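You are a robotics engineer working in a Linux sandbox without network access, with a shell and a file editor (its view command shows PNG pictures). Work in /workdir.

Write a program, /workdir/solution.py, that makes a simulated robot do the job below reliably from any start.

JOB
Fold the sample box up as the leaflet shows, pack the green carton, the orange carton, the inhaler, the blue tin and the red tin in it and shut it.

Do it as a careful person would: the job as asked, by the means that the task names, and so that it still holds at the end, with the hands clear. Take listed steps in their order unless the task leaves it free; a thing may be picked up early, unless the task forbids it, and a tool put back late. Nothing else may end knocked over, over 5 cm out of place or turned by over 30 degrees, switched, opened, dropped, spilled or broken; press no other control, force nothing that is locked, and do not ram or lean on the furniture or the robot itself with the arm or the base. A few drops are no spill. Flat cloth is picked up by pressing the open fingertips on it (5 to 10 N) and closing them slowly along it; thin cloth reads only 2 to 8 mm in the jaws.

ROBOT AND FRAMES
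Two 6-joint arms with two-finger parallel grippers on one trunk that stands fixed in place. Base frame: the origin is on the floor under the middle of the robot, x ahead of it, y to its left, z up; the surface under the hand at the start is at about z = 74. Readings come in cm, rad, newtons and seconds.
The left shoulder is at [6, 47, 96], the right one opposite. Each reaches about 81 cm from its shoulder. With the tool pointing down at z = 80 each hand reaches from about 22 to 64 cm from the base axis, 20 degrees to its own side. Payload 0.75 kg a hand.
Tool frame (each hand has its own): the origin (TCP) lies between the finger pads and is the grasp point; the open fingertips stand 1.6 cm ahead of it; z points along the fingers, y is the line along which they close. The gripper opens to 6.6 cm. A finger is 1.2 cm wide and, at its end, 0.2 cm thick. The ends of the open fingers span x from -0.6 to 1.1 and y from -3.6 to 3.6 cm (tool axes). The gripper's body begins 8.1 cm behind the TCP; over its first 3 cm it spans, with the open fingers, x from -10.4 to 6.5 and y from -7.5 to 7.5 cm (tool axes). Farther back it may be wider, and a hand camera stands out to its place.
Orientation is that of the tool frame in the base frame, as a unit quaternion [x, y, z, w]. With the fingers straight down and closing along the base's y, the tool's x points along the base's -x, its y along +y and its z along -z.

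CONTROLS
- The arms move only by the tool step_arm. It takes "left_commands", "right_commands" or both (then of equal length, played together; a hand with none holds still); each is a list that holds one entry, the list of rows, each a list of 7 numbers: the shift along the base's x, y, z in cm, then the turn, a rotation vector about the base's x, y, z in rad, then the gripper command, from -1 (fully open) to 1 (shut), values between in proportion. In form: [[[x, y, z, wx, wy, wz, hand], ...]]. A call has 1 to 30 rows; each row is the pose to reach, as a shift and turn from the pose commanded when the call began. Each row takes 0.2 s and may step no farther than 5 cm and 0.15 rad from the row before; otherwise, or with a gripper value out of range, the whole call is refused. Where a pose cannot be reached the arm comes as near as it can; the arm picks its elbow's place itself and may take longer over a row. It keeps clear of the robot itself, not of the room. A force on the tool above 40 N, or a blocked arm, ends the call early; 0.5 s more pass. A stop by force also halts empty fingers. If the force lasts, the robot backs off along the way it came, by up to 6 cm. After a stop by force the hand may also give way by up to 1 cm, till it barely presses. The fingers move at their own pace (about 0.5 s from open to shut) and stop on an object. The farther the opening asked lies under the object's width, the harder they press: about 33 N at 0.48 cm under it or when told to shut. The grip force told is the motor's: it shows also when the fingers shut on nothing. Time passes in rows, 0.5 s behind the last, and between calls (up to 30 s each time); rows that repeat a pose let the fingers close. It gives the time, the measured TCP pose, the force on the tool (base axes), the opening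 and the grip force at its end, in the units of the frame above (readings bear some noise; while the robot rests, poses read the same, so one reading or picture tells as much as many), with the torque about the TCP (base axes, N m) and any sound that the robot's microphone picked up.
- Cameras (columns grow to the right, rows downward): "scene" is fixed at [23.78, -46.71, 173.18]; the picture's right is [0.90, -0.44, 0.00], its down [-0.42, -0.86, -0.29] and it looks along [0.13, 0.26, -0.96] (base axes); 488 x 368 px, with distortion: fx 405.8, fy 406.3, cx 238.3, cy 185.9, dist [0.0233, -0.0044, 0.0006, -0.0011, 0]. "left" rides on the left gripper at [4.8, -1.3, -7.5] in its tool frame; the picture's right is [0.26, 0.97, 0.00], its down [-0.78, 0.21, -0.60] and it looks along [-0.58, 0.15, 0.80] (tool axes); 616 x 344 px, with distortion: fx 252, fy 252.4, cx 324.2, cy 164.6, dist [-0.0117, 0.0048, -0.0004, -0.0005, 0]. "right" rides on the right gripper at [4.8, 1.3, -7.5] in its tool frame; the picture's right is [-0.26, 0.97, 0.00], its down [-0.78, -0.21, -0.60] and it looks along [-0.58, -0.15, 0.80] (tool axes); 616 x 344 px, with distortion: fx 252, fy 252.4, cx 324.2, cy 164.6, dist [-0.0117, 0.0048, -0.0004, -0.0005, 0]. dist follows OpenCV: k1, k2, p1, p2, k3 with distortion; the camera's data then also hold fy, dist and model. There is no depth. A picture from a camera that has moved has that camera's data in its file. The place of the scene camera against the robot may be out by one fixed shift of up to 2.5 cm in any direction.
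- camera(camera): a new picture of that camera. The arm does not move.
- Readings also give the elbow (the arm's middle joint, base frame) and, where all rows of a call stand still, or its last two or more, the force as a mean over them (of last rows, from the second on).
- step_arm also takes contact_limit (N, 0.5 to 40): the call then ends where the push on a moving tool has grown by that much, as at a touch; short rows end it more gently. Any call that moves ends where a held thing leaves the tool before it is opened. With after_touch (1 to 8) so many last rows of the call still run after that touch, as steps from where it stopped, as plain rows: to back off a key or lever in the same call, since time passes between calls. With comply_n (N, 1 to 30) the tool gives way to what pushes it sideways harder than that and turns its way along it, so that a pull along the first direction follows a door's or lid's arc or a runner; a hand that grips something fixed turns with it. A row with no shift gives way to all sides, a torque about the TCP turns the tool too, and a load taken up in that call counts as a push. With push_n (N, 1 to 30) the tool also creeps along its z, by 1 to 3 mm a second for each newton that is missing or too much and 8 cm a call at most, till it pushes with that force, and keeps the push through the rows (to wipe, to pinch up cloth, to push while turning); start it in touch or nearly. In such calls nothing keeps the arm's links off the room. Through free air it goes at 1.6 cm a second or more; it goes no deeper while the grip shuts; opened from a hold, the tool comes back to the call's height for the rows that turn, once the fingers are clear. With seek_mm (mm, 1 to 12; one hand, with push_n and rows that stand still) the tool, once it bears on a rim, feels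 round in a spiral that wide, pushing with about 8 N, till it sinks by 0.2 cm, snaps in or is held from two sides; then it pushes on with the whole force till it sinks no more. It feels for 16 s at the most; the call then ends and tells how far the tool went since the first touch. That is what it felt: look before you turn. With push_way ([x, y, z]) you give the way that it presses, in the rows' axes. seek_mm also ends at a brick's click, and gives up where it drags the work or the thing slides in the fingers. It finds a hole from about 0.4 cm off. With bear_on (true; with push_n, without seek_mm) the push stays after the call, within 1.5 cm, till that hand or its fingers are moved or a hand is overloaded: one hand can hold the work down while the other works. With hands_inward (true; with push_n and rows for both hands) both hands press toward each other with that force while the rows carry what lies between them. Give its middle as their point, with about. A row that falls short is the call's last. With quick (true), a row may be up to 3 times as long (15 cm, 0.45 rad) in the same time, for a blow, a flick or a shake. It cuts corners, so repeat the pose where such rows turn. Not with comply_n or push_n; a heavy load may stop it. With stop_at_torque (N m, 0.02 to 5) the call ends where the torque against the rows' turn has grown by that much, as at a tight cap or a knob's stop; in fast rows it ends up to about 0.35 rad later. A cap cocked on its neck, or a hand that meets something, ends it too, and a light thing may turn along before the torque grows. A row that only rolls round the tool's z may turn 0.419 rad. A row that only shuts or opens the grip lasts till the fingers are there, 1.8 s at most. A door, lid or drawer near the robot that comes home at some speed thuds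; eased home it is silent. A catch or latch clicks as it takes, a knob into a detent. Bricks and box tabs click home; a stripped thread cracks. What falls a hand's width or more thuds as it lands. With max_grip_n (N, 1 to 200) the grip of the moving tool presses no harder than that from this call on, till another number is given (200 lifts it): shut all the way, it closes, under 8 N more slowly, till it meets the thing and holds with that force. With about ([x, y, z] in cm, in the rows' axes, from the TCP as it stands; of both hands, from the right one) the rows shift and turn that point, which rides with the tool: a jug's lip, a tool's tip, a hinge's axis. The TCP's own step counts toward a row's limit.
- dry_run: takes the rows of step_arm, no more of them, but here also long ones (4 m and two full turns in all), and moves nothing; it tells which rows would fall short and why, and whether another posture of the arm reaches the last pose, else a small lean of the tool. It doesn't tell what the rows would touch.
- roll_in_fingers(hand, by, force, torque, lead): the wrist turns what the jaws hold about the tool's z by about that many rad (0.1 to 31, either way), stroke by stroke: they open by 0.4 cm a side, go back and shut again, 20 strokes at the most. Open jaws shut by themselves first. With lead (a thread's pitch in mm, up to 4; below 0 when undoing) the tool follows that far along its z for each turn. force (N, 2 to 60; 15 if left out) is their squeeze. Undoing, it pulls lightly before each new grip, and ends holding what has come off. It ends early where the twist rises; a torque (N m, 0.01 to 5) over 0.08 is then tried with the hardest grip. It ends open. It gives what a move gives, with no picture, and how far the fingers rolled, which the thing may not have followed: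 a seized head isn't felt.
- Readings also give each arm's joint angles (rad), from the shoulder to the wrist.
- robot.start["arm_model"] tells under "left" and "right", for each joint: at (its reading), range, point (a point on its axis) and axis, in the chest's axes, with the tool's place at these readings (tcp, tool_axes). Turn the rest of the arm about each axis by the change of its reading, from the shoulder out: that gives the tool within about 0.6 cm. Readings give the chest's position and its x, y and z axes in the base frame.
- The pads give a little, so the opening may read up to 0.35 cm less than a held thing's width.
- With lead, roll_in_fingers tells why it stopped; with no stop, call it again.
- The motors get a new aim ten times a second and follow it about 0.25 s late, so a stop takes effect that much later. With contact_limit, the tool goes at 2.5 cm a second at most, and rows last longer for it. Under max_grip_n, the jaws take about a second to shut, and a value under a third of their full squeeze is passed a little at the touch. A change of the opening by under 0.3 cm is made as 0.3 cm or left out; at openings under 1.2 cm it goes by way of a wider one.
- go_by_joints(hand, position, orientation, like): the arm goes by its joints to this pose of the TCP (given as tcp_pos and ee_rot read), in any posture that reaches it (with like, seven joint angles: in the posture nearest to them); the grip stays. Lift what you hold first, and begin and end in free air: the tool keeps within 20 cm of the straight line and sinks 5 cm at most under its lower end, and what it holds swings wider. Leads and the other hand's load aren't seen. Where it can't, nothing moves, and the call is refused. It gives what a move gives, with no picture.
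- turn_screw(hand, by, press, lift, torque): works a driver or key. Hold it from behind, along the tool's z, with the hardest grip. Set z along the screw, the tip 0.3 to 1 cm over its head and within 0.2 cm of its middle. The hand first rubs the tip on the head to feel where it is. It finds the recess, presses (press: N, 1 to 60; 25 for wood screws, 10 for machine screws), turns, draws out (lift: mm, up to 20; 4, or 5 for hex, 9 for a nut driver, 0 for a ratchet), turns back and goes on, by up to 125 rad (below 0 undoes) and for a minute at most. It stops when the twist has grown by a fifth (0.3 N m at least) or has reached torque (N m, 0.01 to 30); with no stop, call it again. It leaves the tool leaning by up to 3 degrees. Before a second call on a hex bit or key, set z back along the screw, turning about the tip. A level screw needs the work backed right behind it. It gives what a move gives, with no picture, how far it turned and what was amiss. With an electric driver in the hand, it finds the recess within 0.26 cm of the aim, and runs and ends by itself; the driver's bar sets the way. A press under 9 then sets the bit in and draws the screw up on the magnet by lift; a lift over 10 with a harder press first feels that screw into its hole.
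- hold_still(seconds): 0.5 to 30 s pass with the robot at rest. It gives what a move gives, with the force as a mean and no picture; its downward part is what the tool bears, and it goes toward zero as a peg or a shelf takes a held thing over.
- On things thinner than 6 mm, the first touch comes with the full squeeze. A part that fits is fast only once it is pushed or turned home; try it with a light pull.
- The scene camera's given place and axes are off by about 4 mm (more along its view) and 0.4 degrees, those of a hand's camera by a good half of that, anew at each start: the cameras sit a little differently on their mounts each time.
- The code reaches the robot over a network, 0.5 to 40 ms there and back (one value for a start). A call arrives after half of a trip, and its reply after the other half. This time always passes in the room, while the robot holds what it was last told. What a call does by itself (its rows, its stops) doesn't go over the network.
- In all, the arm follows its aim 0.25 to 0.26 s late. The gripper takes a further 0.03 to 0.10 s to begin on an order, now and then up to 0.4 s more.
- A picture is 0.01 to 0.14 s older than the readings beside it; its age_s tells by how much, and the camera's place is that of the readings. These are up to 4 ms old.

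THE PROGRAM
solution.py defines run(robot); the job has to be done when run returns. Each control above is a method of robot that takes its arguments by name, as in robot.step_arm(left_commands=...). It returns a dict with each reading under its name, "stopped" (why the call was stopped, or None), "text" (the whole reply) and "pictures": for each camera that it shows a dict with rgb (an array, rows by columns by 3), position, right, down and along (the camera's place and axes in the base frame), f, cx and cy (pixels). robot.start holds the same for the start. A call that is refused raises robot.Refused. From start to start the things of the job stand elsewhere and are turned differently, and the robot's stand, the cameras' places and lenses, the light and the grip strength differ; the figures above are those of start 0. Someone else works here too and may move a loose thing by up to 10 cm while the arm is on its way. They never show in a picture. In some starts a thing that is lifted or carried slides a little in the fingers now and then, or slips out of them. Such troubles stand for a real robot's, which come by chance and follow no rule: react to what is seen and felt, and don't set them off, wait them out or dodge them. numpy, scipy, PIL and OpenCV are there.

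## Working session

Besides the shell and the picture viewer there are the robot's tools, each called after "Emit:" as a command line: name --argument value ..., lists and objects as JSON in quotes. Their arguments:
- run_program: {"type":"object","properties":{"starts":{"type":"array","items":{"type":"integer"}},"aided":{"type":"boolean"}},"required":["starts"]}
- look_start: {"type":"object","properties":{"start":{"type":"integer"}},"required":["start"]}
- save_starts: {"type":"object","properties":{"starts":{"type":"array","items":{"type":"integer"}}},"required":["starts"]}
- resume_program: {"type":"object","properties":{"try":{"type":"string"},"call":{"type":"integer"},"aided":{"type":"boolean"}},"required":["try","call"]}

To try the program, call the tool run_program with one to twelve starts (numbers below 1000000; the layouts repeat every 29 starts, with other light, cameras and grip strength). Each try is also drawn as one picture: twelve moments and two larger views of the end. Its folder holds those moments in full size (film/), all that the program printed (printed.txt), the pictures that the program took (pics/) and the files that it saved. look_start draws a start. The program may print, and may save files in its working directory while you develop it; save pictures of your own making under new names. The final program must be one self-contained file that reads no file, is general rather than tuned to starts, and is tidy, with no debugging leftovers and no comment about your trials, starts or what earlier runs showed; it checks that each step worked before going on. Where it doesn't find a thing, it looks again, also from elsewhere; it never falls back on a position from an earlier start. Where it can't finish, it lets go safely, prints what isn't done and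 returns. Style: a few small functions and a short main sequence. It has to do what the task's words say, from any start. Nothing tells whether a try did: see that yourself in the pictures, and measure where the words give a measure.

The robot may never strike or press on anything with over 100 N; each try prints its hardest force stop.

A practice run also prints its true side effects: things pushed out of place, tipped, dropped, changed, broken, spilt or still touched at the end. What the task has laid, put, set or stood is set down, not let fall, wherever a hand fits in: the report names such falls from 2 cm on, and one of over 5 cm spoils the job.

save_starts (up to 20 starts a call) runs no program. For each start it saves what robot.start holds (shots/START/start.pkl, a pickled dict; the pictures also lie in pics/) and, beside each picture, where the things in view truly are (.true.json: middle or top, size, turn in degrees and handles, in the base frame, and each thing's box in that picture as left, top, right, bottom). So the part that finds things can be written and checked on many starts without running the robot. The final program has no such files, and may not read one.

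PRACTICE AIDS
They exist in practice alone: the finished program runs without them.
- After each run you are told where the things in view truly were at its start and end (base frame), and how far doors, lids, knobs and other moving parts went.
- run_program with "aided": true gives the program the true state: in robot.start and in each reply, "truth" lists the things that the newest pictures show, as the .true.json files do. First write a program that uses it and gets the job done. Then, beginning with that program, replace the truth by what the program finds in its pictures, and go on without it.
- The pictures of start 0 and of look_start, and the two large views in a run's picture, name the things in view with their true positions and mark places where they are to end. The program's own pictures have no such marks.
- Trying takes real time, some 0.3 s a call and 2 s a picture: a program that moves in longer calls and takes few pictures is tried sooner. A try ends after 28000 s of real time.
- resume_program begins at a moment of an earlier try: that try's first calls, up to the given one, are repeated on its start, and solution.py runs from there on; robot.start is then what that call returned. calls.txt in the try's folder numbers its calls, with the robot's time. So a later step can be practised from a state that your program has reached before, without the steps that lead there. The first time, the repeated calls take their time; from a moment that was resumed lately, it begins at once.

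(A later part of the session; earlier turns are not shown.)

```bash
cd /workdir && wc -l src/*.py && cat src/p1.py src/p2.py
```

```text
  137 src/p1.py
  115 src/p2.py
  346 src/p3.py
  182 src/p4.py
  225 src/p5.py
  165 src/p6.py
  244 src/p7.py
  152 src/p8.py
   16 src/p9.py
 1582 total
"""Folds the sample box from its flat blank, packs the five samples and shuts it.

Lengths are in cm. The box frame has u across the box, v toward its front wall and z up from the table.
"""
import re
from contextlib import suppress
from itertools import product

import cv2
import numpy as np
from numpy.linalg import inv, norm
from scipy.spatial.transform import Rotation

X, Y, Z = np.eye(3)
DEG = np.pi / 180
TABLE = 74.0


class Failed(Exception):
    pass


def need(ok, what='a move was stopped'):
    if not ok:
        raise Failed(what)


# ---------------------------------------------------------------- geometry

def rot(v):
    return cv2.Rodrigues(np.asarray(v, float))[0]


def rotvec(R):
    return Rotation.from_matrix(R).as_rotvec()


def pose(R=np.eye(3), p=(0, 0, 0)):
    T = np.eye(4)
    T[:3, :3], T[:3, 3] = R, p
    return T


def twist(d):
    return pose(rot(d[:3]), d[3:])


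def shift(*p):
    return pose(p=p)


def turn(axis, angle, point):
    """The motion that turns about a line."""
    R, point = rot(np.asarray(axis) * angle), np.asarray(point, float)
    return pose(R, point - R @ point)


def lying(x, y, yaw, z=TABLE):
    """Level frames, one or many."""
    x, y, yaw = np.broadcast_arrays(x, y, yaw * DEG)
    c, s, o = np.cos(yaw), np.sin(yaw), np.zeros(x.shape)
    return np.stack([c, -s, o, x, s, c, o, y, o, o, o + 1, o + z, o, o, o, o + 1], -1).reshape(*x.shape, 4, 4)


def heading(T):
    return np.arctan2(T[..., 1, 0], T[..., 0, 0]) / DEG


def at(T, p):
    return np.asarray(p, float) @ np.swapaxes(T[..., :3, :3], -1, -2) + (T[..., None, :3, 3] if T.ndim > 2 else T[:3, 3])


def unit(v):
    return np.asarray(v, float) / norm(v)


def polar(degrees, r=1):
    return r * np.array([np.cos(degrees * DEG), np.sin(degrees * DEG)])


def between(A, B, f):
    return pose(rot(rotvec(B[:3, :3] @ A[:3, :3].T) * f) @ A[:3, :3], A[:3, 3] + (B[:3, 3] - A[:3, 3]) * f)


def fractions(count):
    count = max(1, int(np.ceil(count)))
    return np.arange(1, count + 1) / count


def lattice(*axes):
    return [a.ravel() for a in np.meshgrid(*axes, indexing='ij')]


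def batched(function, items):
    return np.concatenate([function(items[k:k + 300]) for k in range(0, len(items), 300)])


# ---------------------------------------------------------------- arm kinematics (sign: right 1, left -1)

SIGN = {'right': 1, 'left': -1}
LIMITS = np.array([[-3.05, -1.81, 0.035, -3.05, -1.83, -3.05], [3.05, 1.22, 3.1, 3.05, 2.19, 3.05]])
LINKS = ((0, 0, 0), (6, 0, 30), (0, 0, 30), (0, 0, 0), (0, 0, 0), (0, 0, 19.97))
MOUNT = {'right': twist([-0.448, -0.582, 1.759, 4.8, 1.3, -7.5]), 'left': twist([-0.544, -0.418, 1.264, 4.8, -1.3, -7.5])}


def chain(sign, q):
    """The frames behind each joint; the last is the tool's."""
    T, frames = shift(6, -47 * sign, 96), []
    for axis, angle, link in zip((Z * sign, Y, Y, Z * sign, Y, Z * sign), q, LINKS):
        R = rot(axis * angle)
        T = T @ pose(R, R @ link)
        frames.append(T)
    return frames


def fk(sign, q):
    return chain(sign, q)[-1]


def wrist(sign, T):
    """The wrist's place, from the shoulder."""
    return T[..., :3, 3] - LINKS[5][2] * T[..., :3, 2] - (6, -47 * sign, 96)


def ik(sign, T):
    """Joint angles for one pose or many, elbow up. Beyond its reach the arm is taken as stretched."""
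    x, y, z = np.moveaxis(wrist(sign, T), -1, 0)
    upper, bend = np.hypot(6, 30), np.arctan2(6, 30)
    elbow = np.arccos(np.clip((x * x + y * y + z * z - upper ** 2 - 900) / (60 * upper), -1, 1))
    lift = np.arctan2(np.hypot(x, y), z) - np.arctan2(30 * np.sin(elbow), upper + 30 * np.cos(elbow))
    waist = np.arctan2(y, x)
    c, s, C, S = np.cos(waist), np.sin(waist), np.cos(lift + elbow), np.sin(lift + elbow)
    M = np.stack([c * C, s * C, -S, -s, c, 0 * c, c * S, s * S, C], -1).reshape(*c.shape, 3, 3) @ T[..., :3, :3]
    roll, spin = np.arctan2(M[..., 1, 2], M[..., 0, 2]), np.arctan2(M[..., 2, 1], -M[..., 2, 0])
    return np.stack([waist * sign, lift - bend, elbow + bend, roll * sign, np.arccos(np.clip(M[..., 2, 2], -1, 1)), spin * sign], -1)


# ---------------------------------------------------------------- the box: u across, v toward the front wall, z up

CARD = 0.3


def _panels():
    """name: (parent, point on the crease, crease axis, outline of the flat blank)"""
    def both(*pts):
        return list(pts) + [(-u, v) for u, v in pts[::-1]]
    P = {'base': (None, (0, 0), X, both((9.15, -7.16), (9.15, 7.16))),
         'front': ('base', (0, 7.16), X, both((9.3, 7.16), (9.3, 12.06))),
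         'top': ('front', (0, 12.06), X, both((8.86, 12.06), (8.86, 12.74))),
         'inner': ('top', (0, 12.74), X, both((8.86, 12.74), (8.57, 17.43))),
         'back': ('base', (0, -7.16), -X, both((9.15, -12.04), (9.15, -7.16))),
         'lid': ('back', (0, -12.04), -X, both((8.68, -25.36), (8.68, -12.04))),
         'flap': ('lid', (0, -25.36), -X, both((7.0, -29.35), (8.17, -25.36)))}
    for s, n in ((1, 'far '), (-1, 'near ')):
        def one(*pts):
            return [(s * u, v) for u, v in pts][::s]
        P[n + 'side'] = ('base', (s * 9.15, 0), -s * Y, one((9.15, -6.83), (14.02, -6.83), (14.02, 6.83), (9.15, 6.83)))
        P[n + 'front ear'] = (n + 'side', (0, 6.83), X,
                              one((9.45, 6.83), (13.83, 6.83), (13.83, 10.8), (12.83, 12.79), (9.45, 12.79)))
        P[n + 'back ear'] = (n + 'side', (0, -6.83), -X,
                             one((9.45, -12.49), (12.83, -12.49), (13.83, -10.5), (13.83, -6.83), (9.45, -6.83)))
        P[n + 'wing'] = ('lid', (s * 8.68, 0), -s * Y, one((8.68, -24.65), (12.74, -23.07), (12.74, -17.2), (11.69, -15.15),
                                                          (10.42, -13.51), (9.6, -13.0), (8.68, -12.75)))
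        P[n + 'tab'] = ('inner', (0, 17.43), X, one((3.35, 17.41), (6.75, 17.41), (6.65, 17.73), (3.45, 17.73)))
    return P


PANELS = _panels()
NAMES = list(PANELS)
OUTLINE, STEP, LINE = range(3)


def panel_frames(angles):
    """For each panel, the motion from the flat blank (its mid-plane at z = 0) into the box frame."""
    F = []
    for (parent, point, axis, _), angle in zip(PANELS.values(), angles):
        F.append(F[NAMES.index(parent)] @ turn(axis, angle, (*point, 0)) if parent else shift(0, 0, CARD / 2))
    return np.array(F)


class Edges:
    """Points along the card's edges, creases and slots, and the faces that hide them."""

    def __init__(self):
        self.faces, self.slabs, rows = [], [], []
        self.moved_by = np.zeros((len(NAMES), len(NAMES)))
        for k, (name, (parent, point, axis, outline)) in enumerate(PANELS.items()):
            if parent:
                self.moved_by[k] = self.moved_by[NAMES.index(parent)]
                self.moved_by[k, k] = 1
            A = np.c_[np.array(outline), np.zeros(len(outline))]
            D = np.roll(A, -1, 0) - A
            N = np.cross(D / norm(D, axis=1)[:, None], Z)
            self.faces.append((np.r_[N, [Z, -Z]], np.r_[(N * A).sum(1), CARD / 2, CARD / 2]))
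            self.slabs.append(np.r_[A + Z * CARD / 2, A - Z * CARD / 2])
            for a, d, n in zip(A, D, N):
                crease = parent not in (None, 'front', 'top', 'inner') and abs(n @ axis) + abs((a - (*point, 0)) @ n) < 0.01
                count = max(1, int(norm(d) / 0.6))
                rows += [[k, *(a + d * (i + 0.5) / count + Z * up * CARD / 2), *unit(d), *n, up, crease and up > 0]
                         for i in range(count) for up in (1, -1)]
        rows += [[0, s * u, 6.45, 0.05, *X, *Y, 1, 2] for s in (1, -1) for u in np.linspace(3.8, 6.3, 5)]
        rows = np.array(rows)
        self.panel, self.point, self.along, self.out = rows[:, 0].astype(int), rows[:, 1:4], rows[:, 4:7], rows[:, 7:10]
        self.up, self.crease, self.slot = rows[:, 10], rows[:, 11] == 1, rows[:, 11] == 2

    def cast(self, F, eye, rays):
        depth = np.full(len(rays), np.inf)
        for T, (N, offset) in zip(F, self.faces):
            N = N @ T[:3, :3].T
            slope = rays @ N.T + 1e-12
            t = (offset - N @ (eye - T[:3, 3])) / slope
            enter, leave = np.where(slope < 0, t, 0).max(1), np.where(slope > 0, t, np.inf).min(1)
            depth = np.where(enter < leave, np.minimum(depth, enter), depth)
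        return depth

    def visible(self, pic, C, angles):
        """The edges that a camera at C (box frame) sees: pixels, normals, kinds, widths and Jacobians."""
        F = panel_frames(angles)
        R = F[self.panel, :3, :3]
        P, along, out = (np.einsum('nij,nj->ni', R, v) for v in (self.point, self.along, self.out))
        P += F[self.panel, :3, 3]
        eye, face = C[:3, 3], R[:, :, 2] * self.up[:, None]
        view = P - eye
        a, b, dist = (face * view).sum(1), (out * view).sum(1), norm(view, axis=1)
        line = (self.crease & (np.abs(angles[self.panel]) < 0.15) | self.slot) & (a < 0)
        q = view @ C[:3, :3]
        px = pixels(pic, q)
        i = np.flatnonzero((line | (a * b < 0) & ~self.slot) & (q[:, 2] > 2) & inside(pic, px, 4))
        i = i[self.cast(F, eye, view[i] / dist[i, None]) > dist[i] - np.where(self.slot[i], 0.35, 0.05)]
        side = np.cross(along[i], view[i])
        slant = norm(side, axis=1)
        side *= (np.sign(((out + face)[i] * side).sum(1)) / slant)[:, None]
        tangent, across, outward = (pixels(pic, q[i] + 0.05 * v @ C[:3, :3]) - px[i] for v in (along[i], out[i], side))
        n = tangent[:, ::-1] * (-1, 1)
        n *= (np.sign((n * outward).sum(1)) / norm(n, axis=1))[:, None]
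        behind = np.array([self.cast(F, eye, view[i] / dist[i, None] + side * off)
                           for off in (1 / pic['f'], 3 / pic['f'] + 0.4 / dist[i, None])])
        step = (behind > dist[i] + 0.8).all(0) & np.isfinite(behind[0])
        kind = np.select([line[i], np.isinf(behind).all(0), step], [LINE, OUTLINE, STEP], -1)
        width = np.where(kind == LINE, np.maximum(1, np.abs((across * n).sum(1)) * 2.9), 1)
        keep = (kind >= 0) & (slant > 0.25 * dist[i])
        i, n = i[keep], n[keep]
        g = pic['f'] / q[i, 2:] * np.c_[n, -(n * q[i, :2]).sum(1) / q[i, 2]]
        axes = np.array([T[:3, :3] @ p[2] for T, p in zip(F, PANELS.values())])
        points = np.array([at(T, (*p[1], 0)) for T, p in zip(F, PANELS.values())])
        by_angle = np.einsum('nkj,nj->nk', np.cross(axes, P[i, None] - points), g @ C[:3, :3].T) * self.moved_by[self.panel[i]]
        return px[i], n, kind[keep], width[keep], np.c_[np.cross(g, q[i]), -g], by_angle, self.panel[i]


EDGES = Edges()
```

```bash
cd /workdir && cat src/p3.py
```

```text
# ---------------------------------------------------------------- pictures

CELL = 0.25     # of the maps that pictures are laid out on


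def pixels(pic, q):
    depth = np.maximum(q[..., 2], 1e-3)
    x, y = q[..., 0] / depth, q[..., 1] / depth
    k1, k2, p1, p2 = pic.get('dist', np.zeros(4))[:4]
    r = np.minimum(x * x + y * y, 4)
    d = 1 + k1 * r + k2 * r * r
    return np.stack([pic['f'] * (x * d + 2 * p1 * x * y + p2 * (r + 2 * x * x)) + pic['cx'],
                     pic.get('fy', pic['f']) * (y * d + p1 * (r + 2 * y * y) + 2 * p2 * x * y) + pic['cy']], -1)


def inside(pic, px, margin):
    return ((px > margin) & (px < np.array(pic['rgb'].shape[1::-1]) - 1 - margin)).all(-1)


def grown(mask, size):
    return cv2.dilate(mask.astype(np.uint8), np.ones((size, size))) > 0


class View:
    """A picture, balanced so that the table is grey, and where it shows card (1), table (-1) or neither."""

    def __init__(self, name, pic, belief):
        self.name, self.pic, self.belief = name, pic, belief
        u, _, v = np.linalg.svd(np.array([pic['right'], pic['down'], pic['along']]).T)
        self.given = pose(u @ v, pic['position'])
        rgb = cv2.GaussianBlur(pic['rgb'].astype(np.float32), (0, 0), 0.8) + 6
        if name not in belief.tint:
            belief.tint[name] = self.table_colour(rgb)
        rgb /= belief.tint[name]
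        rgb /= np.percentile(rgb.max(2), 85)
        brown, light = np.log(rgb[..., 0] / rgb[..., 2]), rgb.max(2)
        dark = ((light < 0.5) & (brown < 0.15) | (light < 0.2)).astype(np.uint8)
        self.dark = grown(cv2.morphologyEx(dark, cv2.MORPH_OPEN, np.ones((5, 5))), 7)
        self.card = np.clip(brown / 0.08 - 1.9, np.clip(4 - light / 0.15, -1, 0), 1) * ~grown(dark, 3)
        self.layers = np.dstack([brown, np.log(rgb.mean(2)), self.dark])
        self.brown, self.light, self.green = self.layers[..., 0], light, np.log(rgb[..., 1] / rgb[..., 2]) - brown / 2

    def table_colour(self, rgb):
        """The scene camera sees the table itself; for a hand's camera the colour is told from the blank's."""
        middle, half = ((32, -15, TABLE), 15) if self.name == 'scene' else (self.belief.box()[:3, 3], 8)
        patch = np.vstack([self.map(rgb, middle + Y * y, half) for y in ((-30, 0, 30) if self.name == 'scene' else [0])]).reshape(-1, 3)
        patch = patch[patch.mean(1) > 0.6 * np.percentile(rgb.mean(2), 90)]
        need(len(patch), 'the table is not to be seen')
        if self.name != 'scene':
            return np.median(patch, 0) / (1.15, 1, 0.835)
        brown = np.log(patch[:, 0] / patch[:, 2])
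        return np.median(patch[brown < np.percentile(brown, 15) + 0.12], 0)

    def camera(self, x=None):
        """Where the camera truly was."""
        x, C = self.belief.x if x is None else x, self.given
        if self.name in SIGN:
            sign = SIGN[self.name]
            q = ik(sign, C @ inv(MOUNT[self.name]))
            C = fk(sign, q + x[Belief.JOINTS[self.name]]) @ inv(fk(sign, q)) @ C
        return C @ twist(x[Belief.CAMERA[self.name]])

    def sample(self, layer, points):
        px = np.clip(pixels(self.pic, at(inv(self.camera()), points)), -9, 999).astype(np.float32)
        return cv2.remap(layer.astype(np.float32), px, None, cv2.INTER_LINEAR)

    def map(self, layer, middle, half):
        """A layer of the picture, laid out on the level square about a point."""
        s = np.arange(-half, half + 0.01, CELL)
        return self.sample(layer, np.stack(np.meshgrid(s, s, 0), -1)[:, :, 0] + middle)


def silhouette(bodies, eye, middle, half):
    """What convex bodies cover of such a map, seen from the eye."""
    mask = np.zeros([int(2 * half / CELL) + 1] * 2, np.uint8)
    for P in bodies:
        P = eye + (P - eye) * (eye[2] - middle[2]) / np.maximum(eye[2] - P[:, 2:], 2)
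        cv2.fillConvexPoly(mask, cv2.convexHull((((P - middle)[:, :2] + half) / CELL * 8).astype(np.int32)), 1, shift=3)
    return mask.astype(np.float32)


def seek(views, layers, paint, T, half, span, turns):
    """Slide and turn a template from T till it covers the most evidence. Gives the pose and that area."""
    middle, best = T[:3, 3], (T, -np.inf)
    maps = [(view.map(layer, middle, half + span), view.camera()[:3, 3]) for view, layer in zip(views, layers)]
    for yaw in turns:
        turned, score = T @ lying(0, 0, yaw, 0), 0
        for evidence, eye in maps:
            template = paint(lambda *bodies: silhouette([at(turned, P) for P in bodies], eye, middle, half))
            score = score + cv2.matchTemplate(evidence, template, cv2.TM_CCORR)
        _, top, _, cell = cv2.minMaxLoc(score * CELL ** 2)
        if top > best[1]:
            best = shift(*np.array(cell) * CELL - span, 0) @ turned, top
    return best


def match(layers, px, n, kind, width, reach):
    """Search along each normal. Gives the offset, whether an edge was found, and whether the place is in view."""
    s = np.arange(-reach - 4, reach + 4.01, 0.5)
    profile = 0
    for o in (-1.5, 0, 1.5):
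        m = (px[:, None] + (n[:, None] * s[:, None] + n[:, None, ::-1] * (-o, o)) * width[:, None, None]).astype(np.float32)
        profile = profile + cv2.remap(layers, m, None, cv2.INTER_LINEAR, borderValue=(0, 0, 9)) / 3

    def tap(channel, *offsets):
        return np.array([profile[:, 8 + k:len(s) - 8 + k, channel] for k in offsets])
    flanks = tap(1, -7, 7)
    e = np.choose(kind[:, None], [(tap(0, -3, -2) - tap(0, 2, 3)).mean(0) / 0.1, np.abs(tap(1, -2) - tap(1, 2))[0] / 0.06,
                                  ((flanks.min(0) + flanks.mean(0)) / 2 - tap(1, 0)[0]) / 0.035])
    hidden, s = tap(2, -3, 0, 3).sum(0) > 0.01, s[8:-8]
    peak = (e >= np.roll(e, 1, 1)) & (e > np.roll(e, -1, 1)) & (e > 1) & ~hidden
    score = peak * np.minimum(e, 3) * np.exp(-0.85 * (s / reach) ** 2)
    j, r = score[:, 1:-1].argmax(1) + 1, np.arange(len(px))
    a, b, c = e[r, j - 1], e[r, j], e[r, j + 1]
    seen = ~hidden[:, len(s) // 2]
    return (s[j] + 0.25 * np.clip((a - c) / np.minimum(a - 2 * b + c, -1e-6), -1, 1)) * width, (score[r, j] > 0) & seen, seen


# ---------------------------------------------------------------- what is known: calibration, box pose, crease angles

class Belief:
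    """A Kalman filter over joint offsets, camera mounts, the box's pose and its crease angles."""
    JOINTS = {'right': slice(0, 6), 'left': slice(12, 18)}
    CAMERA = {'right': slice(6, 12), 'left': slice(18, 24), 'scene': slice(24, 30)}
    BOX, ANGLES = slice(30, 33), slice(33, 33 + len(NAMES))

    def __init__(self):
        self.forget()

    def forget(self):
        arm = np.r_[np.array([1, 0.6, 0.6, 2, 1.5, 2.5]) * DEG, [0.3 * DEG] * 3, [0.3] * 3]
        sd = np.r_[arm, arm, [0.5 * DEG] * 3, [1.5] * 3, np.full(3 + len(NAMES), 1e-4)]
        self.x, self.P, self.tint = np.zeros(len(sd)), np.diag(sd ** 2), {}

    def reset(self, index, value, sd):
        self.P[index, :] = self.P[:, index] = 0
        self.x[index], self.P[index, index] = value, sd ** 2

    def place(self, B, sd):
        for k, (value, s) in enumerate(((B[0, 3], sd), (B[1, 3], sd), (heading(B) * DEG, sd / 20))):
            self.reset(self.BOX.start + k, value, s)

    def expect(self, name, degrees, sd):
        self.reset(self.ANGLES.start + NAMES.index(name), degrees * DEG, sd * DEG)

    def angle(self, name):
        return self.x[self.ANGLES][NAMES.index(name)] / DEG

    def box(self, x=None):
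        b = (self.x if x is None else x)[self.BOX]
        return lying(b[0], b[1], b[2] / DEG)

    def frames(self, angles={}):
        return panel_frames([angles.get(name, self.angle(name)) * DEG for name in NAMES])

    def bodies(self, angles={}):
        return [at(T, slab) for T, slab in zip(self.frames(angles), EDGES.slabs)]

    def fit(self, views, reaches, start=None):
        """Fit the card's edges to pictures. Gives, for each edge point in view, its panel and whether it was met."""
        size = len(self.x)
        play = np.concatenate([np.repeat([0.08 * DEG, 0.04] if v.name in SIGN else [0.01 * DEG, 0.01], 3) for v in views])
        W = np.diag(np.r_[np.zeros(size), play ** -2.])
        W[:size, :size] = inv(self.P)
        x0 = np.r_[self.x, 0 * play]
        x, A = x0.copy(), np.zeros((len(views), 6, len(x0)))
        if start is not None:
            x[self.BOX] = *start[:2, 3], heading(start) * DEG

        def eye(i, x):
            return inv(self.box(x)) @ views[i].camera(x) @ twist(x[size + 6 * i:][:6])
        for i, view in enumerate(views):
            back = inv(eye(i, x))
            for k in np.r_[self.JOINTS.get(view.name, []), self.CAMERA[view.name], self.BOX, size + 6 * i + np.arange(6)]:
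                D = back @ eye(i, x + 1e-5 * (np.arange(len(x)) == k))
                A[i, :, int(k)] = np.array([D[2, 1], D[0, 2], D[1, 0], *D[:3, 3]]) / 1e-5
        for reach in reaches:
            rows = []
            for i, view in enumerate(views):
                px, n, kind, width, by_camera, by_angle, panel = EDGES.visible(view.pic, eye(i, x), x[self.ANGLES])
                J = by_camera @ A[i]
                J[:, self.ANGLES] = by_angle
                if len(px):
                    rows.append((J, kind, width, panel, *match(view.layers, px, n, kind, width, reach)))
            need(rows, 'the box is out of sight')
            J, kind, width, panel, offset, found, seen = map(np.concatenate, zip(*rows))
            dx = np.zeros(len(x))
            for k in range(5):
                sd = max(0.7, reach / (2 + k)) * np.sqrt(width)
                w = (found & ((kind == OUTLINE) | (reach <= 10))) / (1 + ((offset - J @ dx) / sd) ** 2) ** 2 / (4 * sd ** 2)
                H = J.T @ (J * w[:, None]) + W
                dx = np.linalg.solve(H, J.T @ (w * offset) - W @ (x - x0))
            x += dx
        P = inv(H)[:size, :size]
        self.x, self.P = x[:size], (P + P.T) / 2
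        return panel[seen], (found & (np.abs(offset - J @ dx) < 1.5 * np.sqrt(width)))[seen]

    def refit(self, views, guesses, fixed, turns):
        """Search for the box and for the guessed angles, then fit. Gives the share of the edges met and the panels missed."""
        for name in NAMES[1:]:
            if name in guesses or abs(self.angle(name)) > 1:
                self.expect(name, guesses.get(name, self.angle(name)), 0.5 if name in fixed else 3)
        for span, turns in ((12, turns), (1, range(-2, 3))):
            self.place(find_blank(views, self, self.box(), span, turns)[0], 0.4)
            for name, guess in guesses.items():
                self.expect(name, find_angle(views, self, name, guess), 6)
        panel, met = self.fit(views, (7, 5, 4, 3, 3))
        seen, hit = (np.bincount(panel, w, len(NAMES)) for w in (None, met))
        return met.mean(), [name for name, n, k in zip(NAMES, seen, hit) if k < 0.35 * n - 2 and name not in ('base', *fixed)]

    def update(self, views, guesses, fixed, least):
        """Fit new pictures, searching anew for what is missed. Nothing is kept unless the `least` share of the edges is met."""
        results, turns = [(least, self.x, self.P)], range(-24, 25, 4)
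        for _ in range(3):
            self.x, self.P = results[0][1].copy(), results[0][2].copy()
            share, missed = self.refit(views, guesses, fixed, turns)
            results.append((share - 0.01 * len(results), self.x, self.P))
            if share < 0.5 and len(turns) < 20:
                turns = range(-90, 91, 4)
            elif set(missed) <= set(guesses):
                break
            guesses = {**{name: self.angle(name) for name in missed}, **guesses}
        self.share, self.x, self.P = max(results, key=lambda result: result[0])
        return self.share > least


# ---------------------------------------------------------------- finding things

DRAWINGS = np.array([(22.2, -15, 2, 4.5), (22.2, -5, 1.7, 4.5), (22.2, 5.2, 1.8, 4.4), (21.4, 15.3, 2.1, 4.6),
                     (13.6, -15.1, 3.6, 3.8), (13.1, -5.4, 3.4, 2.6), (13.3, 4.9, 2.7, 2.6), (13.8, 15.1, 2.3, 4.5),
                     (4.9, 10.1, 3.7, 4), (4.5, -10, 4, 3.2)])       # on the leaflet: up, left, half height, half width


def block(x, y, z):
    return np.array(list(product(x, y, z)), float)


def disc(radius, z):
    return np.array([(*polar(angle, radius), height) for angle in range(0, 360, 20) for height in z])


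BOARD = block((-8, 8), (-14, 14), (-0.9, 0))


def find_blank(views, belief, B, span, turns):
    """The pose of the box near B, by its silhouette, and the area of card that this covers."""
    bodies = belief.bodies()
    return seek(views, [v.card for v in views], lambda draw: draw(*bodies), B, 36, span, turns)


def find_angle(views, belief, name, guess):
    """The angle of a crease, by the box's silhouette."""
    B, angles = belief.box(), np.arange(-30, 135, 3.)
    middle = at(B, (0, -6, 0))
    maps = [(view.map(view.card, middle, 36), view.camera()[:3, 3]) for view in views]
    score = -0.002 * (angles - guess) ** 2
    for k, angle in enumerate(angles):
        bodies = [at(B, P) for P in belief.bodies({name: angle})]
        score[k] += sum(np.vdot(card, silhouette(bodies, eye, middle, 36)) for card, eye in maps) * CELL ** 2
    return angles[score.argmax()]


def find_leaflet(views):
    """The frame on the table under the middle of the leaflet's lower edge, x toward its back; None if unseen."""
    layers = [np.where(view.dark, 0, 1 + np.clip(view.brown, -0.1, 0.2)) for view in views]

    def rate(frames, flat):
        points, score = at(frames, np.c_[flat[:, 0] * 0.5, flat[:, 1], 0.8 + flat[:, 0] * 0.866]), 0
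        for view, layer in zip(views, layers):
            value = view.sample(layer, points).reshape(len(frames), len(DRAWINGS), 2, -1)
            contrast = (value[:, :, 0] - value[:, :, 1]).mean(2) - value.std(3).mean(2)
            score = score + (np.maximum(contrast, 0) * (value.min((2, 3)) > 0.8)).sum(1)
        return score

    def best(frames, directions):
        ring = np.array([polar(a, r) for r in (0.6, 1.35) for a in directions])
        flat = (DRAWINGS[:, None, :2] + DRAWINGS[:, None, 2:] * ring).reshape(-1, 2)
        score = batched(lambda some: rate(some, flat), frames)
        return frames[score.argmax()], score.max()
    T, _ = best(lying(*lattice(np.arange(41, 72, 1.2), np.arange(-50, 5, 1.6), np.arange(-33, 34, 3))), (45, 135, 225, 315))
    for step in (0.4, 0.15):
        s = np.arange(-4, 5) * step
        T, score = best(T @ lying(*lattice(s, s, 2.5 * s), 0), range(0, 360, 30))
    return T, score


def find_board(views):
    """The pose of the top of the blue-grey board that the samples lie on."""
    def paint(draw):
        return 2 * draw(BOARD) - grown(draw(BOARD), 13)
    layers = [np.clip(-v.brown / 0.05 - 2.4, -1, 1) * np.clip(v.light / 0.1 - 3, 0, 1) * (v.brown < 0.45) * (v.green > -0.08)
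              * ((v.light < 0.8) | (v.brown > -0.06)) for v in views]
    T = lying(47, 15, 0, TABLE + 0.9)
    for span, turns in ((22, range(0, 180, 6)), (2, range(-5, 6))):
        T, area = seek(views, layers, paint, T, 19, span, turns)
    return T, area


def find_edge(views):
    """How far ahead the table begins."""
    light = np.max([view.map(view.light, (30, -15, TABLE), 20) for view in views if view.name == 'scene'], 0)
    return 10 + CELL * np.argmax(np.percentile(light, 60, axis=0) > 0.6)


class Sample:
    """A thing to pack: its hue, its parts and white label, where and how wide it is gripped, and its place in the box."""

    def __init__(self, name, hue, parts, label, grip, width, slot):
        self.name, self.hue, self.parts, self.label = name, np.array(hue), parts, label
        self.grip, self.width, self.slot, self.round = grip, width, slot, not label
        self.points = np.vstack(parts + label)

    def layers(self, view, T):
        """Where a picture shows this thing's colour (lettering filled in) or another, where white, and its colour alone."""
        along, across = np.tensordot([self.hue, self.hue[::-1] * (-1, 1)], [view.brown + 0.15, view.green], 1) / norm(self.hue)
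        colour = np.clip(np.minimum(along / norm(self.hue) - 0.3, 0.04 + 0.2 * along - np.abs(across)) / 0.1, 0, 1) * (view.light > 0.15)
        letter = 2 * int(0.5 * view.pic['f'] / norm(view.given[:3, 3] - T[:3, 3]) + 0.5) + 1
        colour = cv2.morphologyEx(colour, cv2.MORPH_CLOSE, cv2.getStructuringElement(cv2.MORPH_ELLIPSE, (letter, letter)))
        white = np.clip(view.light / 0.1 - 8, -1, 1) * (np.hypot(view.brown + 0.12, view.green) < 0.25)
        return np.dstack([colour - 0.3 * (1 - colour), white - colour, colour])

    def paint(self, draw):
        body, label = draw(*self.parts), draw(*self.label)
        return np.dstack([np.maximum(body - label, 0), 0.3 * label, body - grown(body, 9)])

    def find(self, view, T, span, room):
        """Its pose within `span` of T, and how well it shows there (about 1 at best)."""
        layers = [self.layers(view, T)]
        for span, turns in ((span, range(0, 360, 15)), (1.5, range(-12, 13, 2))):
            T = lying(*T[:2, 3], heading(T), room.floor(T[:3, 3]))
            T, area = seek([view], layers, self.paint, T, 8, span, [0] if self.round else turns)
        whole = inside(view.pic, pixels(view.pic, at(inv(view.camera()) @ T, self.points)), 3).all()
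        return T, area / np.prod(np.ptp(self.points, axis=0)[:2]) * (whole and room.before_leaflet(T[:3, 3]) > 0)


SAMPLES = (
    Sample('green carton', (-0.15, 0.38), [block((-3.1, 3.1), (-1.8, 1.8), (0, 1.8))], [block((-3.1, 3.1), (-1.7, 0.2), [1.8])],
           (0, 0), 3.6, (4.7, 1.5)),
    Sample('orange carton', (1.6, 0.1), [block((-2.8, 2.8), (-1.6, 1.6), (0, 1.8))], [block((-2.8, 2.8), (-1.5, 0.1), [1.8])],
           (0, 0), 3.2, (0.2, 1.5)),
    Sample('inhaler', (-0.28, -0.42), [block((-3.55, 2), (-2, 0.4), (0, 1.9)), block((-3.55, -1.7), (0, 2), (0.2, 1.7))],
           [block((-1.3, 1.7), (-1.4, -0.2), [1.9]), block((2.1, 3.55), (-1.5, -0.1), [1.3])], (0, -0.8), 2.4, (-4.6, 1.3)),
    Sample('blue tin', (-0.75, -0.08), [disc(1.9, (0, 1.8))], [], (0, 0), 3.8, (2.6, -4)),
    Sample('red tin', (0.9, -0.38), [disc(1.7, (0, 1.8))], [], (0, 0), 3.4, (-2.4, -4.3)))
```

```bash
cd /workdir && cat src/p4.py
```

```text
# ---------------------------------------------------------------- moving

OPEN, TIP = 6.6, np.array([0.2, 0, 1.6])
DOWN = np.diag([-1., 1, -1])
HULL = np.array([*product([0.2], (-3.5, 3.5), [1.6]), *product((-2.5, 2.5), (-7.5, 7.5), (-8.1, -10.5)),
                 *product((6.5, -10.4), (-2.5, 2.5), (-8.1, -12)), *product((-4.5, 4.5), (-4.5, 4.5), [-22])])
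SAG = np.array([0.145, 0.145, 0.145, 0.6, 0.45, 0.6]) * DEG     # a joint's give, for each N m of the arm's weight
SOFT = np.array([0.19, 0.19, 0.19, 0.6, 0.5, 0.6]) * DEG        # and for each N m of a push
STICK = np.array([0.13, 0.22, 0.25, 0.2, 0.24, 0.19]) * DEG     # what friction holds back without load
RUB = np.array([0.05, 0.09, 0.055, 0.1, 0.1, 0.1]) * DEG        # and for each N m


def loads(sign, q, push, finger):
    """The joints' torques from the arm's weight, and from a push of the fingertip that lies `finger` along y."""
    F = [shift(6, -47 * sign, 96)] + chain(sign, q)
    p = np.array([T[:3, 3] for T in F])
    axes = np.array([T[:3, :3] @ axis for T, axis in zip(F, (Z * sign, Y, Y, Z * sign, Y, Z * sign))])

    def torques(last, point, force):
        return (axes * np.cross(point - p[:6], force)).sum(1) * (np.arange(6) <= last) / 100
    weight = torques(1, p[1:3].mean(0), -7.8 * Z) + torques(2, p[2:4].mean(0), -7.8 * Z)
    return weight + torques(5, at(F[6], -11 * Z), -8.3 * Z), torques(5, at(F[6], TIP + finger * Y), -push)


class Arm:
    """Moves the true tool along poses, leading each joint by what its give and its friction hold back."""

    def __init__(self, robot, belief, side):
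        self.robot, self.belief, self.side, self.sign = robot, belief, side, SIGN[side]
        self.reading, self.width = robot.start, robot.start[side + '_gripper_width']
        self.wanted, self.drag, self.push = self.joints(), np.zeros(6), np.zeros(3)
        self.aim = fk(self.sign, self.wanted - SAG * loads(self.sign, self.wanted, self.push, 0)[0])
        self.crept, self.clicks = False, 0

    def joints(self):
        return np.delete(self.reading[self.side + '_joint angles'], 2)

    def offsets(self):
        return self.belief.x[Belief.JOINTS[self.side]]

    def pose(self):
        return fk(self.sign, self.joints() + self.offsets())

    @property
    def goal(self):
        return fk(self.sign, self.wanted + self.offsets())

    def opening(self):
        return self.reading[self.side + '_gripper_width']

    def rows(self, stops, speed, push, finger, free):
        """For each row: the pose to command, the opening, the joint angles meant, and the state of their friction."""
        rows, A, w0, drag, pushed = [], self.goal, self.width, self.drag, self.push
        q0 = self.joints() if free else self.wanted
        for stop in stops:
            B, w1 = stop if isinstance(stop, tuple) else (A, stop) if np.isscalar(stop) else (stop, w0)
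            d, r = B[:3, 3] - A[:3, 3], rotvec(B[:3, :3] @ A[:3, :3].T)
            for f in fractions(max(norm(d) / (0.2 * speed), norm(r) / min(0.13, 0.02 * speed), norm(push - pushed) / 10,
                                   abs(w1 - w0) / (0.2 * speed))):
                q = ik(self.sign, between(A, B, f)) - self.offsets()
                weight, load = loads(self.sign, q, pushed + (push - pushed) * f, finger)
                lead = -SOFT * load if push.any() else q - q0
                drag, q0 = np.clip(drag + lead / (0.1 * DEG), -1, 1), q
                aim = fk(self.sign, q - SAG * weight - SOFT * load + drag * (STICK + RUB * np.abs(weight)))
                last = rows[-1][0] if rows else self.aim
                far = max(norm(aim[:3, 3] - last[:3, 3]) / 4.8, norm(rotvec(aim[:3, :3] @ last[:3, :3].T)) / 0.14)
                rows += [(between(last, aim, g), w0 + (w1 - w0) * f, q, drag) for g in fractions(far)]
            A, w0, pushed = B, w1, push
        return rows

    def move(self, *stops, speed=12, push=(0, 0, 0), finger=0, free=False, rest=0, holding=False, **options):
        """Go through the stops: poses, openings, or (pose, opening). Fails if the robot stops short."""
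        push = np.array(push, float)
        rows = self.rows(stops, speed, push, finger, free)
        rows += rows[-1:] * max(rest, int(rows[-1][1] != (rows[-2][1] if rows[1:] else self.width)))
        rows = [(T, w, q, drag) for (T, _, q, drag), w in zip(rows, [self.width] + [row[1] for row in rows])]
        while rows:
            part, rows = rows[:30], rows[30:]
            commands = [[*(T[:3, 3] - self.aim[:3, 3]), *rotvec(T[:3, :3] @ self.aim[:3, :3].T),
                         float(np.clip(1 - 2 * w / OPEN, -1, 1))] for T, w, _, _ in part]
            self.reading = self.robot.step_arm(**{self.side + '_commands': [commands]}, **options)
            (self.aim, self.width, self.wanted, self.drag), self.push = part[-1], push
            self.clicks += self.reading.get('heard', '').count('click')
            stopped = self.reading['stopped']
            if stopped or 'out of reach' in self.reading['text']:
                self.wanted, self.push = self.joints(), np.zeros(3)
                self.aim = fk(self.sign, self.wanted - (0 if stopped else SAG * loads(self.sign, self.wanted, self.push, 0)[0]))
                slipped = re.search(r'row (\d+).*left the tool', stopped or '')
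                need(slipped and not holding)
                rows = part[max(0, min(int(slipped[1]), len(part)) - 2):] + rows
        self.crept |= 'push_n' in options
        if free:
            read, meant = fk(self.sign, self.joints()), fk(self.sign, self.wanted)
            miss = np.clip(read[:3, 3] - meant[:3, 3], -1.5, 1.5) * (0.35, 0.35, 0.9 if self.crept else 0.35)
            self.aim = pose(self.aim[:3, :3] @ rot(0.35 * rotvec(meant[:3, :3].T @ read[:3, :3])), self.aim[:3, 3] + miss)
            self.crept = False

    def press(self, *stops, force=13, rub=0, **options):
        """Move while bearing down on the table; rub is the push that it takes to slide."""
        push = rub - (force + 2) * Z
        if push[2] < self.push[2] - 7:
            self.move(self.goal, push=push, finger=options.get('finger', 0))
        self.move(*stops, push=push, push_n=force, push_way=[0, 0, -1], **options)

    def land(self, T, finger=0):
        """Let the fingertips sink gently onto what lies under them at T."""
        self.move(shift(0, 0, 0.7) @ T, free=True)
        self.press(self.goal, force=4, finger=finger, rest=4)
        self.aim, self.wanted = shift(0, 0, -0.7) @ self.aim, ik(self.sign, T) - self.offsets()

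    def follow(self, *stops, tries=2, speed=6, **options):
        """Move against a load, leaning into it by as much as the tool trails."""
        for _ in range(tries):
            self.move(*stops, speed=speed, **options)
            miss, stops = fk(self.sign, self.joints())[:3, 3] - fk(self.sign, self.wanted)[:3, 3], (self.goal,)
            if norm(miss) < 0.15:
                break
            self.aim = shift(*miss * min(0.7, 0.4 / norm(miss))) @ self.aim

    def settle(self, tolerance=0.2):
        """In free air: correct till the tool is where it is meant to be."""
        for _ in range(4):
            if norm(self.pose()[:3, 3] - self.goal[:3, 3]) < tolerance:
                break
            self.move(self.goal, free=True)

    def route(self, T, over, start=None):
        """Up till the hand is `over` the table, across while rolling the way the wrist can, and down to T."""
        def raised(P):
            return shift(0, 0, max(0, TABLE + over - at(P, HULL)[:, 2].min())) @ P
        A, B = raised(self.goal if start is None else start), raised(T)
        qa, qb = ik(self.sign, A), ik(self.sign, B)
        return [raised(pose(fk(self.sign, qa + (qb - qa) * f)[:3, :3], between(A, B, f)[:3, 3])) for f in np.linspace(0, 1, 5)] + [T]

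    def travel(self, T, width=OPEN, over=9.5, **options):
        way = self.route(T, over)
        self.move(way[0], *[(P, width) for P in way[1:]], free=True, speed=20, **options)

    def let_go(self, away=0):
        """Open a little and lift the hand from wherever it has got to, going `away` from the robot's body."""
        self.width = self.opening()
        self.move((shift(away, 0, 0) @ self.pose(), min(OPEN, self.width + 1.5)), max_grip_n=200)
        self.move(shift(0, 0, 1.5) @ self.pose())
        self.move(shift(0, 0, 8) @ self.goal, free=True)


class Room:
    """What stands about: the robot's platform, the table's near edge, the leaflet and the board with the samples on it."""

    def __init__(self):
        self.edge, self.leaflet, self.board, self.load = 0, lying(46, -22, 0), lying(99, 99, 0), 1.9

    def before_leaflet(self, P):
        x, y, z = np.moveaxis(at(inv(self.leaflet), P), -1, 0)
        return np.max([np.maximum(z - 0.8, 0) * 0.5 - x * 0.866, np.abs(y) - 23, z - 28], 0)

    def gap(self, P):
        """About how far points are from the leaflet and the board."""
        x, y, z = np.moveaxis(at(inv(self.board), P), -1, 0)
        off = np.maximum(np.abs(x) - 8, np.abs(y) - 14)
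        return np.min([self.before_leaflet(P), np.maximum(off, z), np.maximum(off + 1.3, z - self.load)], 0)

    def floor(self, p):
        return TABLE + (0.9 if (np.abs(at(inv(self.board), p))[:2] < (8, 14)).all() else 0.15)

    def for_hand(self, sign, T):
        """The room, in cm, that an arm has to spare along a run of tool poses (the last axis of the batch)."""
        P, q, tip = at(T, HULL), ik(sign, T), T[..., :3, 3]
        jump = np.abs(np.diff(q, axis=-2, prepend=q[..., :1, :])).max(-1)
        return np.min([self.gap(P).min(-1), np.maximum(P[..., 0] - 19, P[..., 2] - 85).min(-1),
                       np.maximum(P[..., 0] - self.edge - 1, 9 * (P[..., 2] - TABLE - 0.6)).min(-1),
                       59.1 - norm(wrist(sign, T), axis=-1), np.hypot(tip[..., 0] - 6, tip[..., 1] + 47 * sign) - 27,
                       15 * (np.minimum(q - LIMITS[0], LIMITS[1] - q)[..., [0, 1, 3, 4, 5]].min(-1) - 0.06),
                       15 * (q[..., 4] - 0.12), 15 * (np.pi - jump)], 0).min(-1)

    def for_box(self, B, points):
        """The room that the box has to spare at B."""
        P = at(B, points)
        platform = P[..., 0] - np.where(P[..., 2] > TABLE + 2, 17, 11)
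        return np.minimum(np.minimum(self.gap(P), platform).min(-1), B[..., 0, 3] - self.edge - 3)
```

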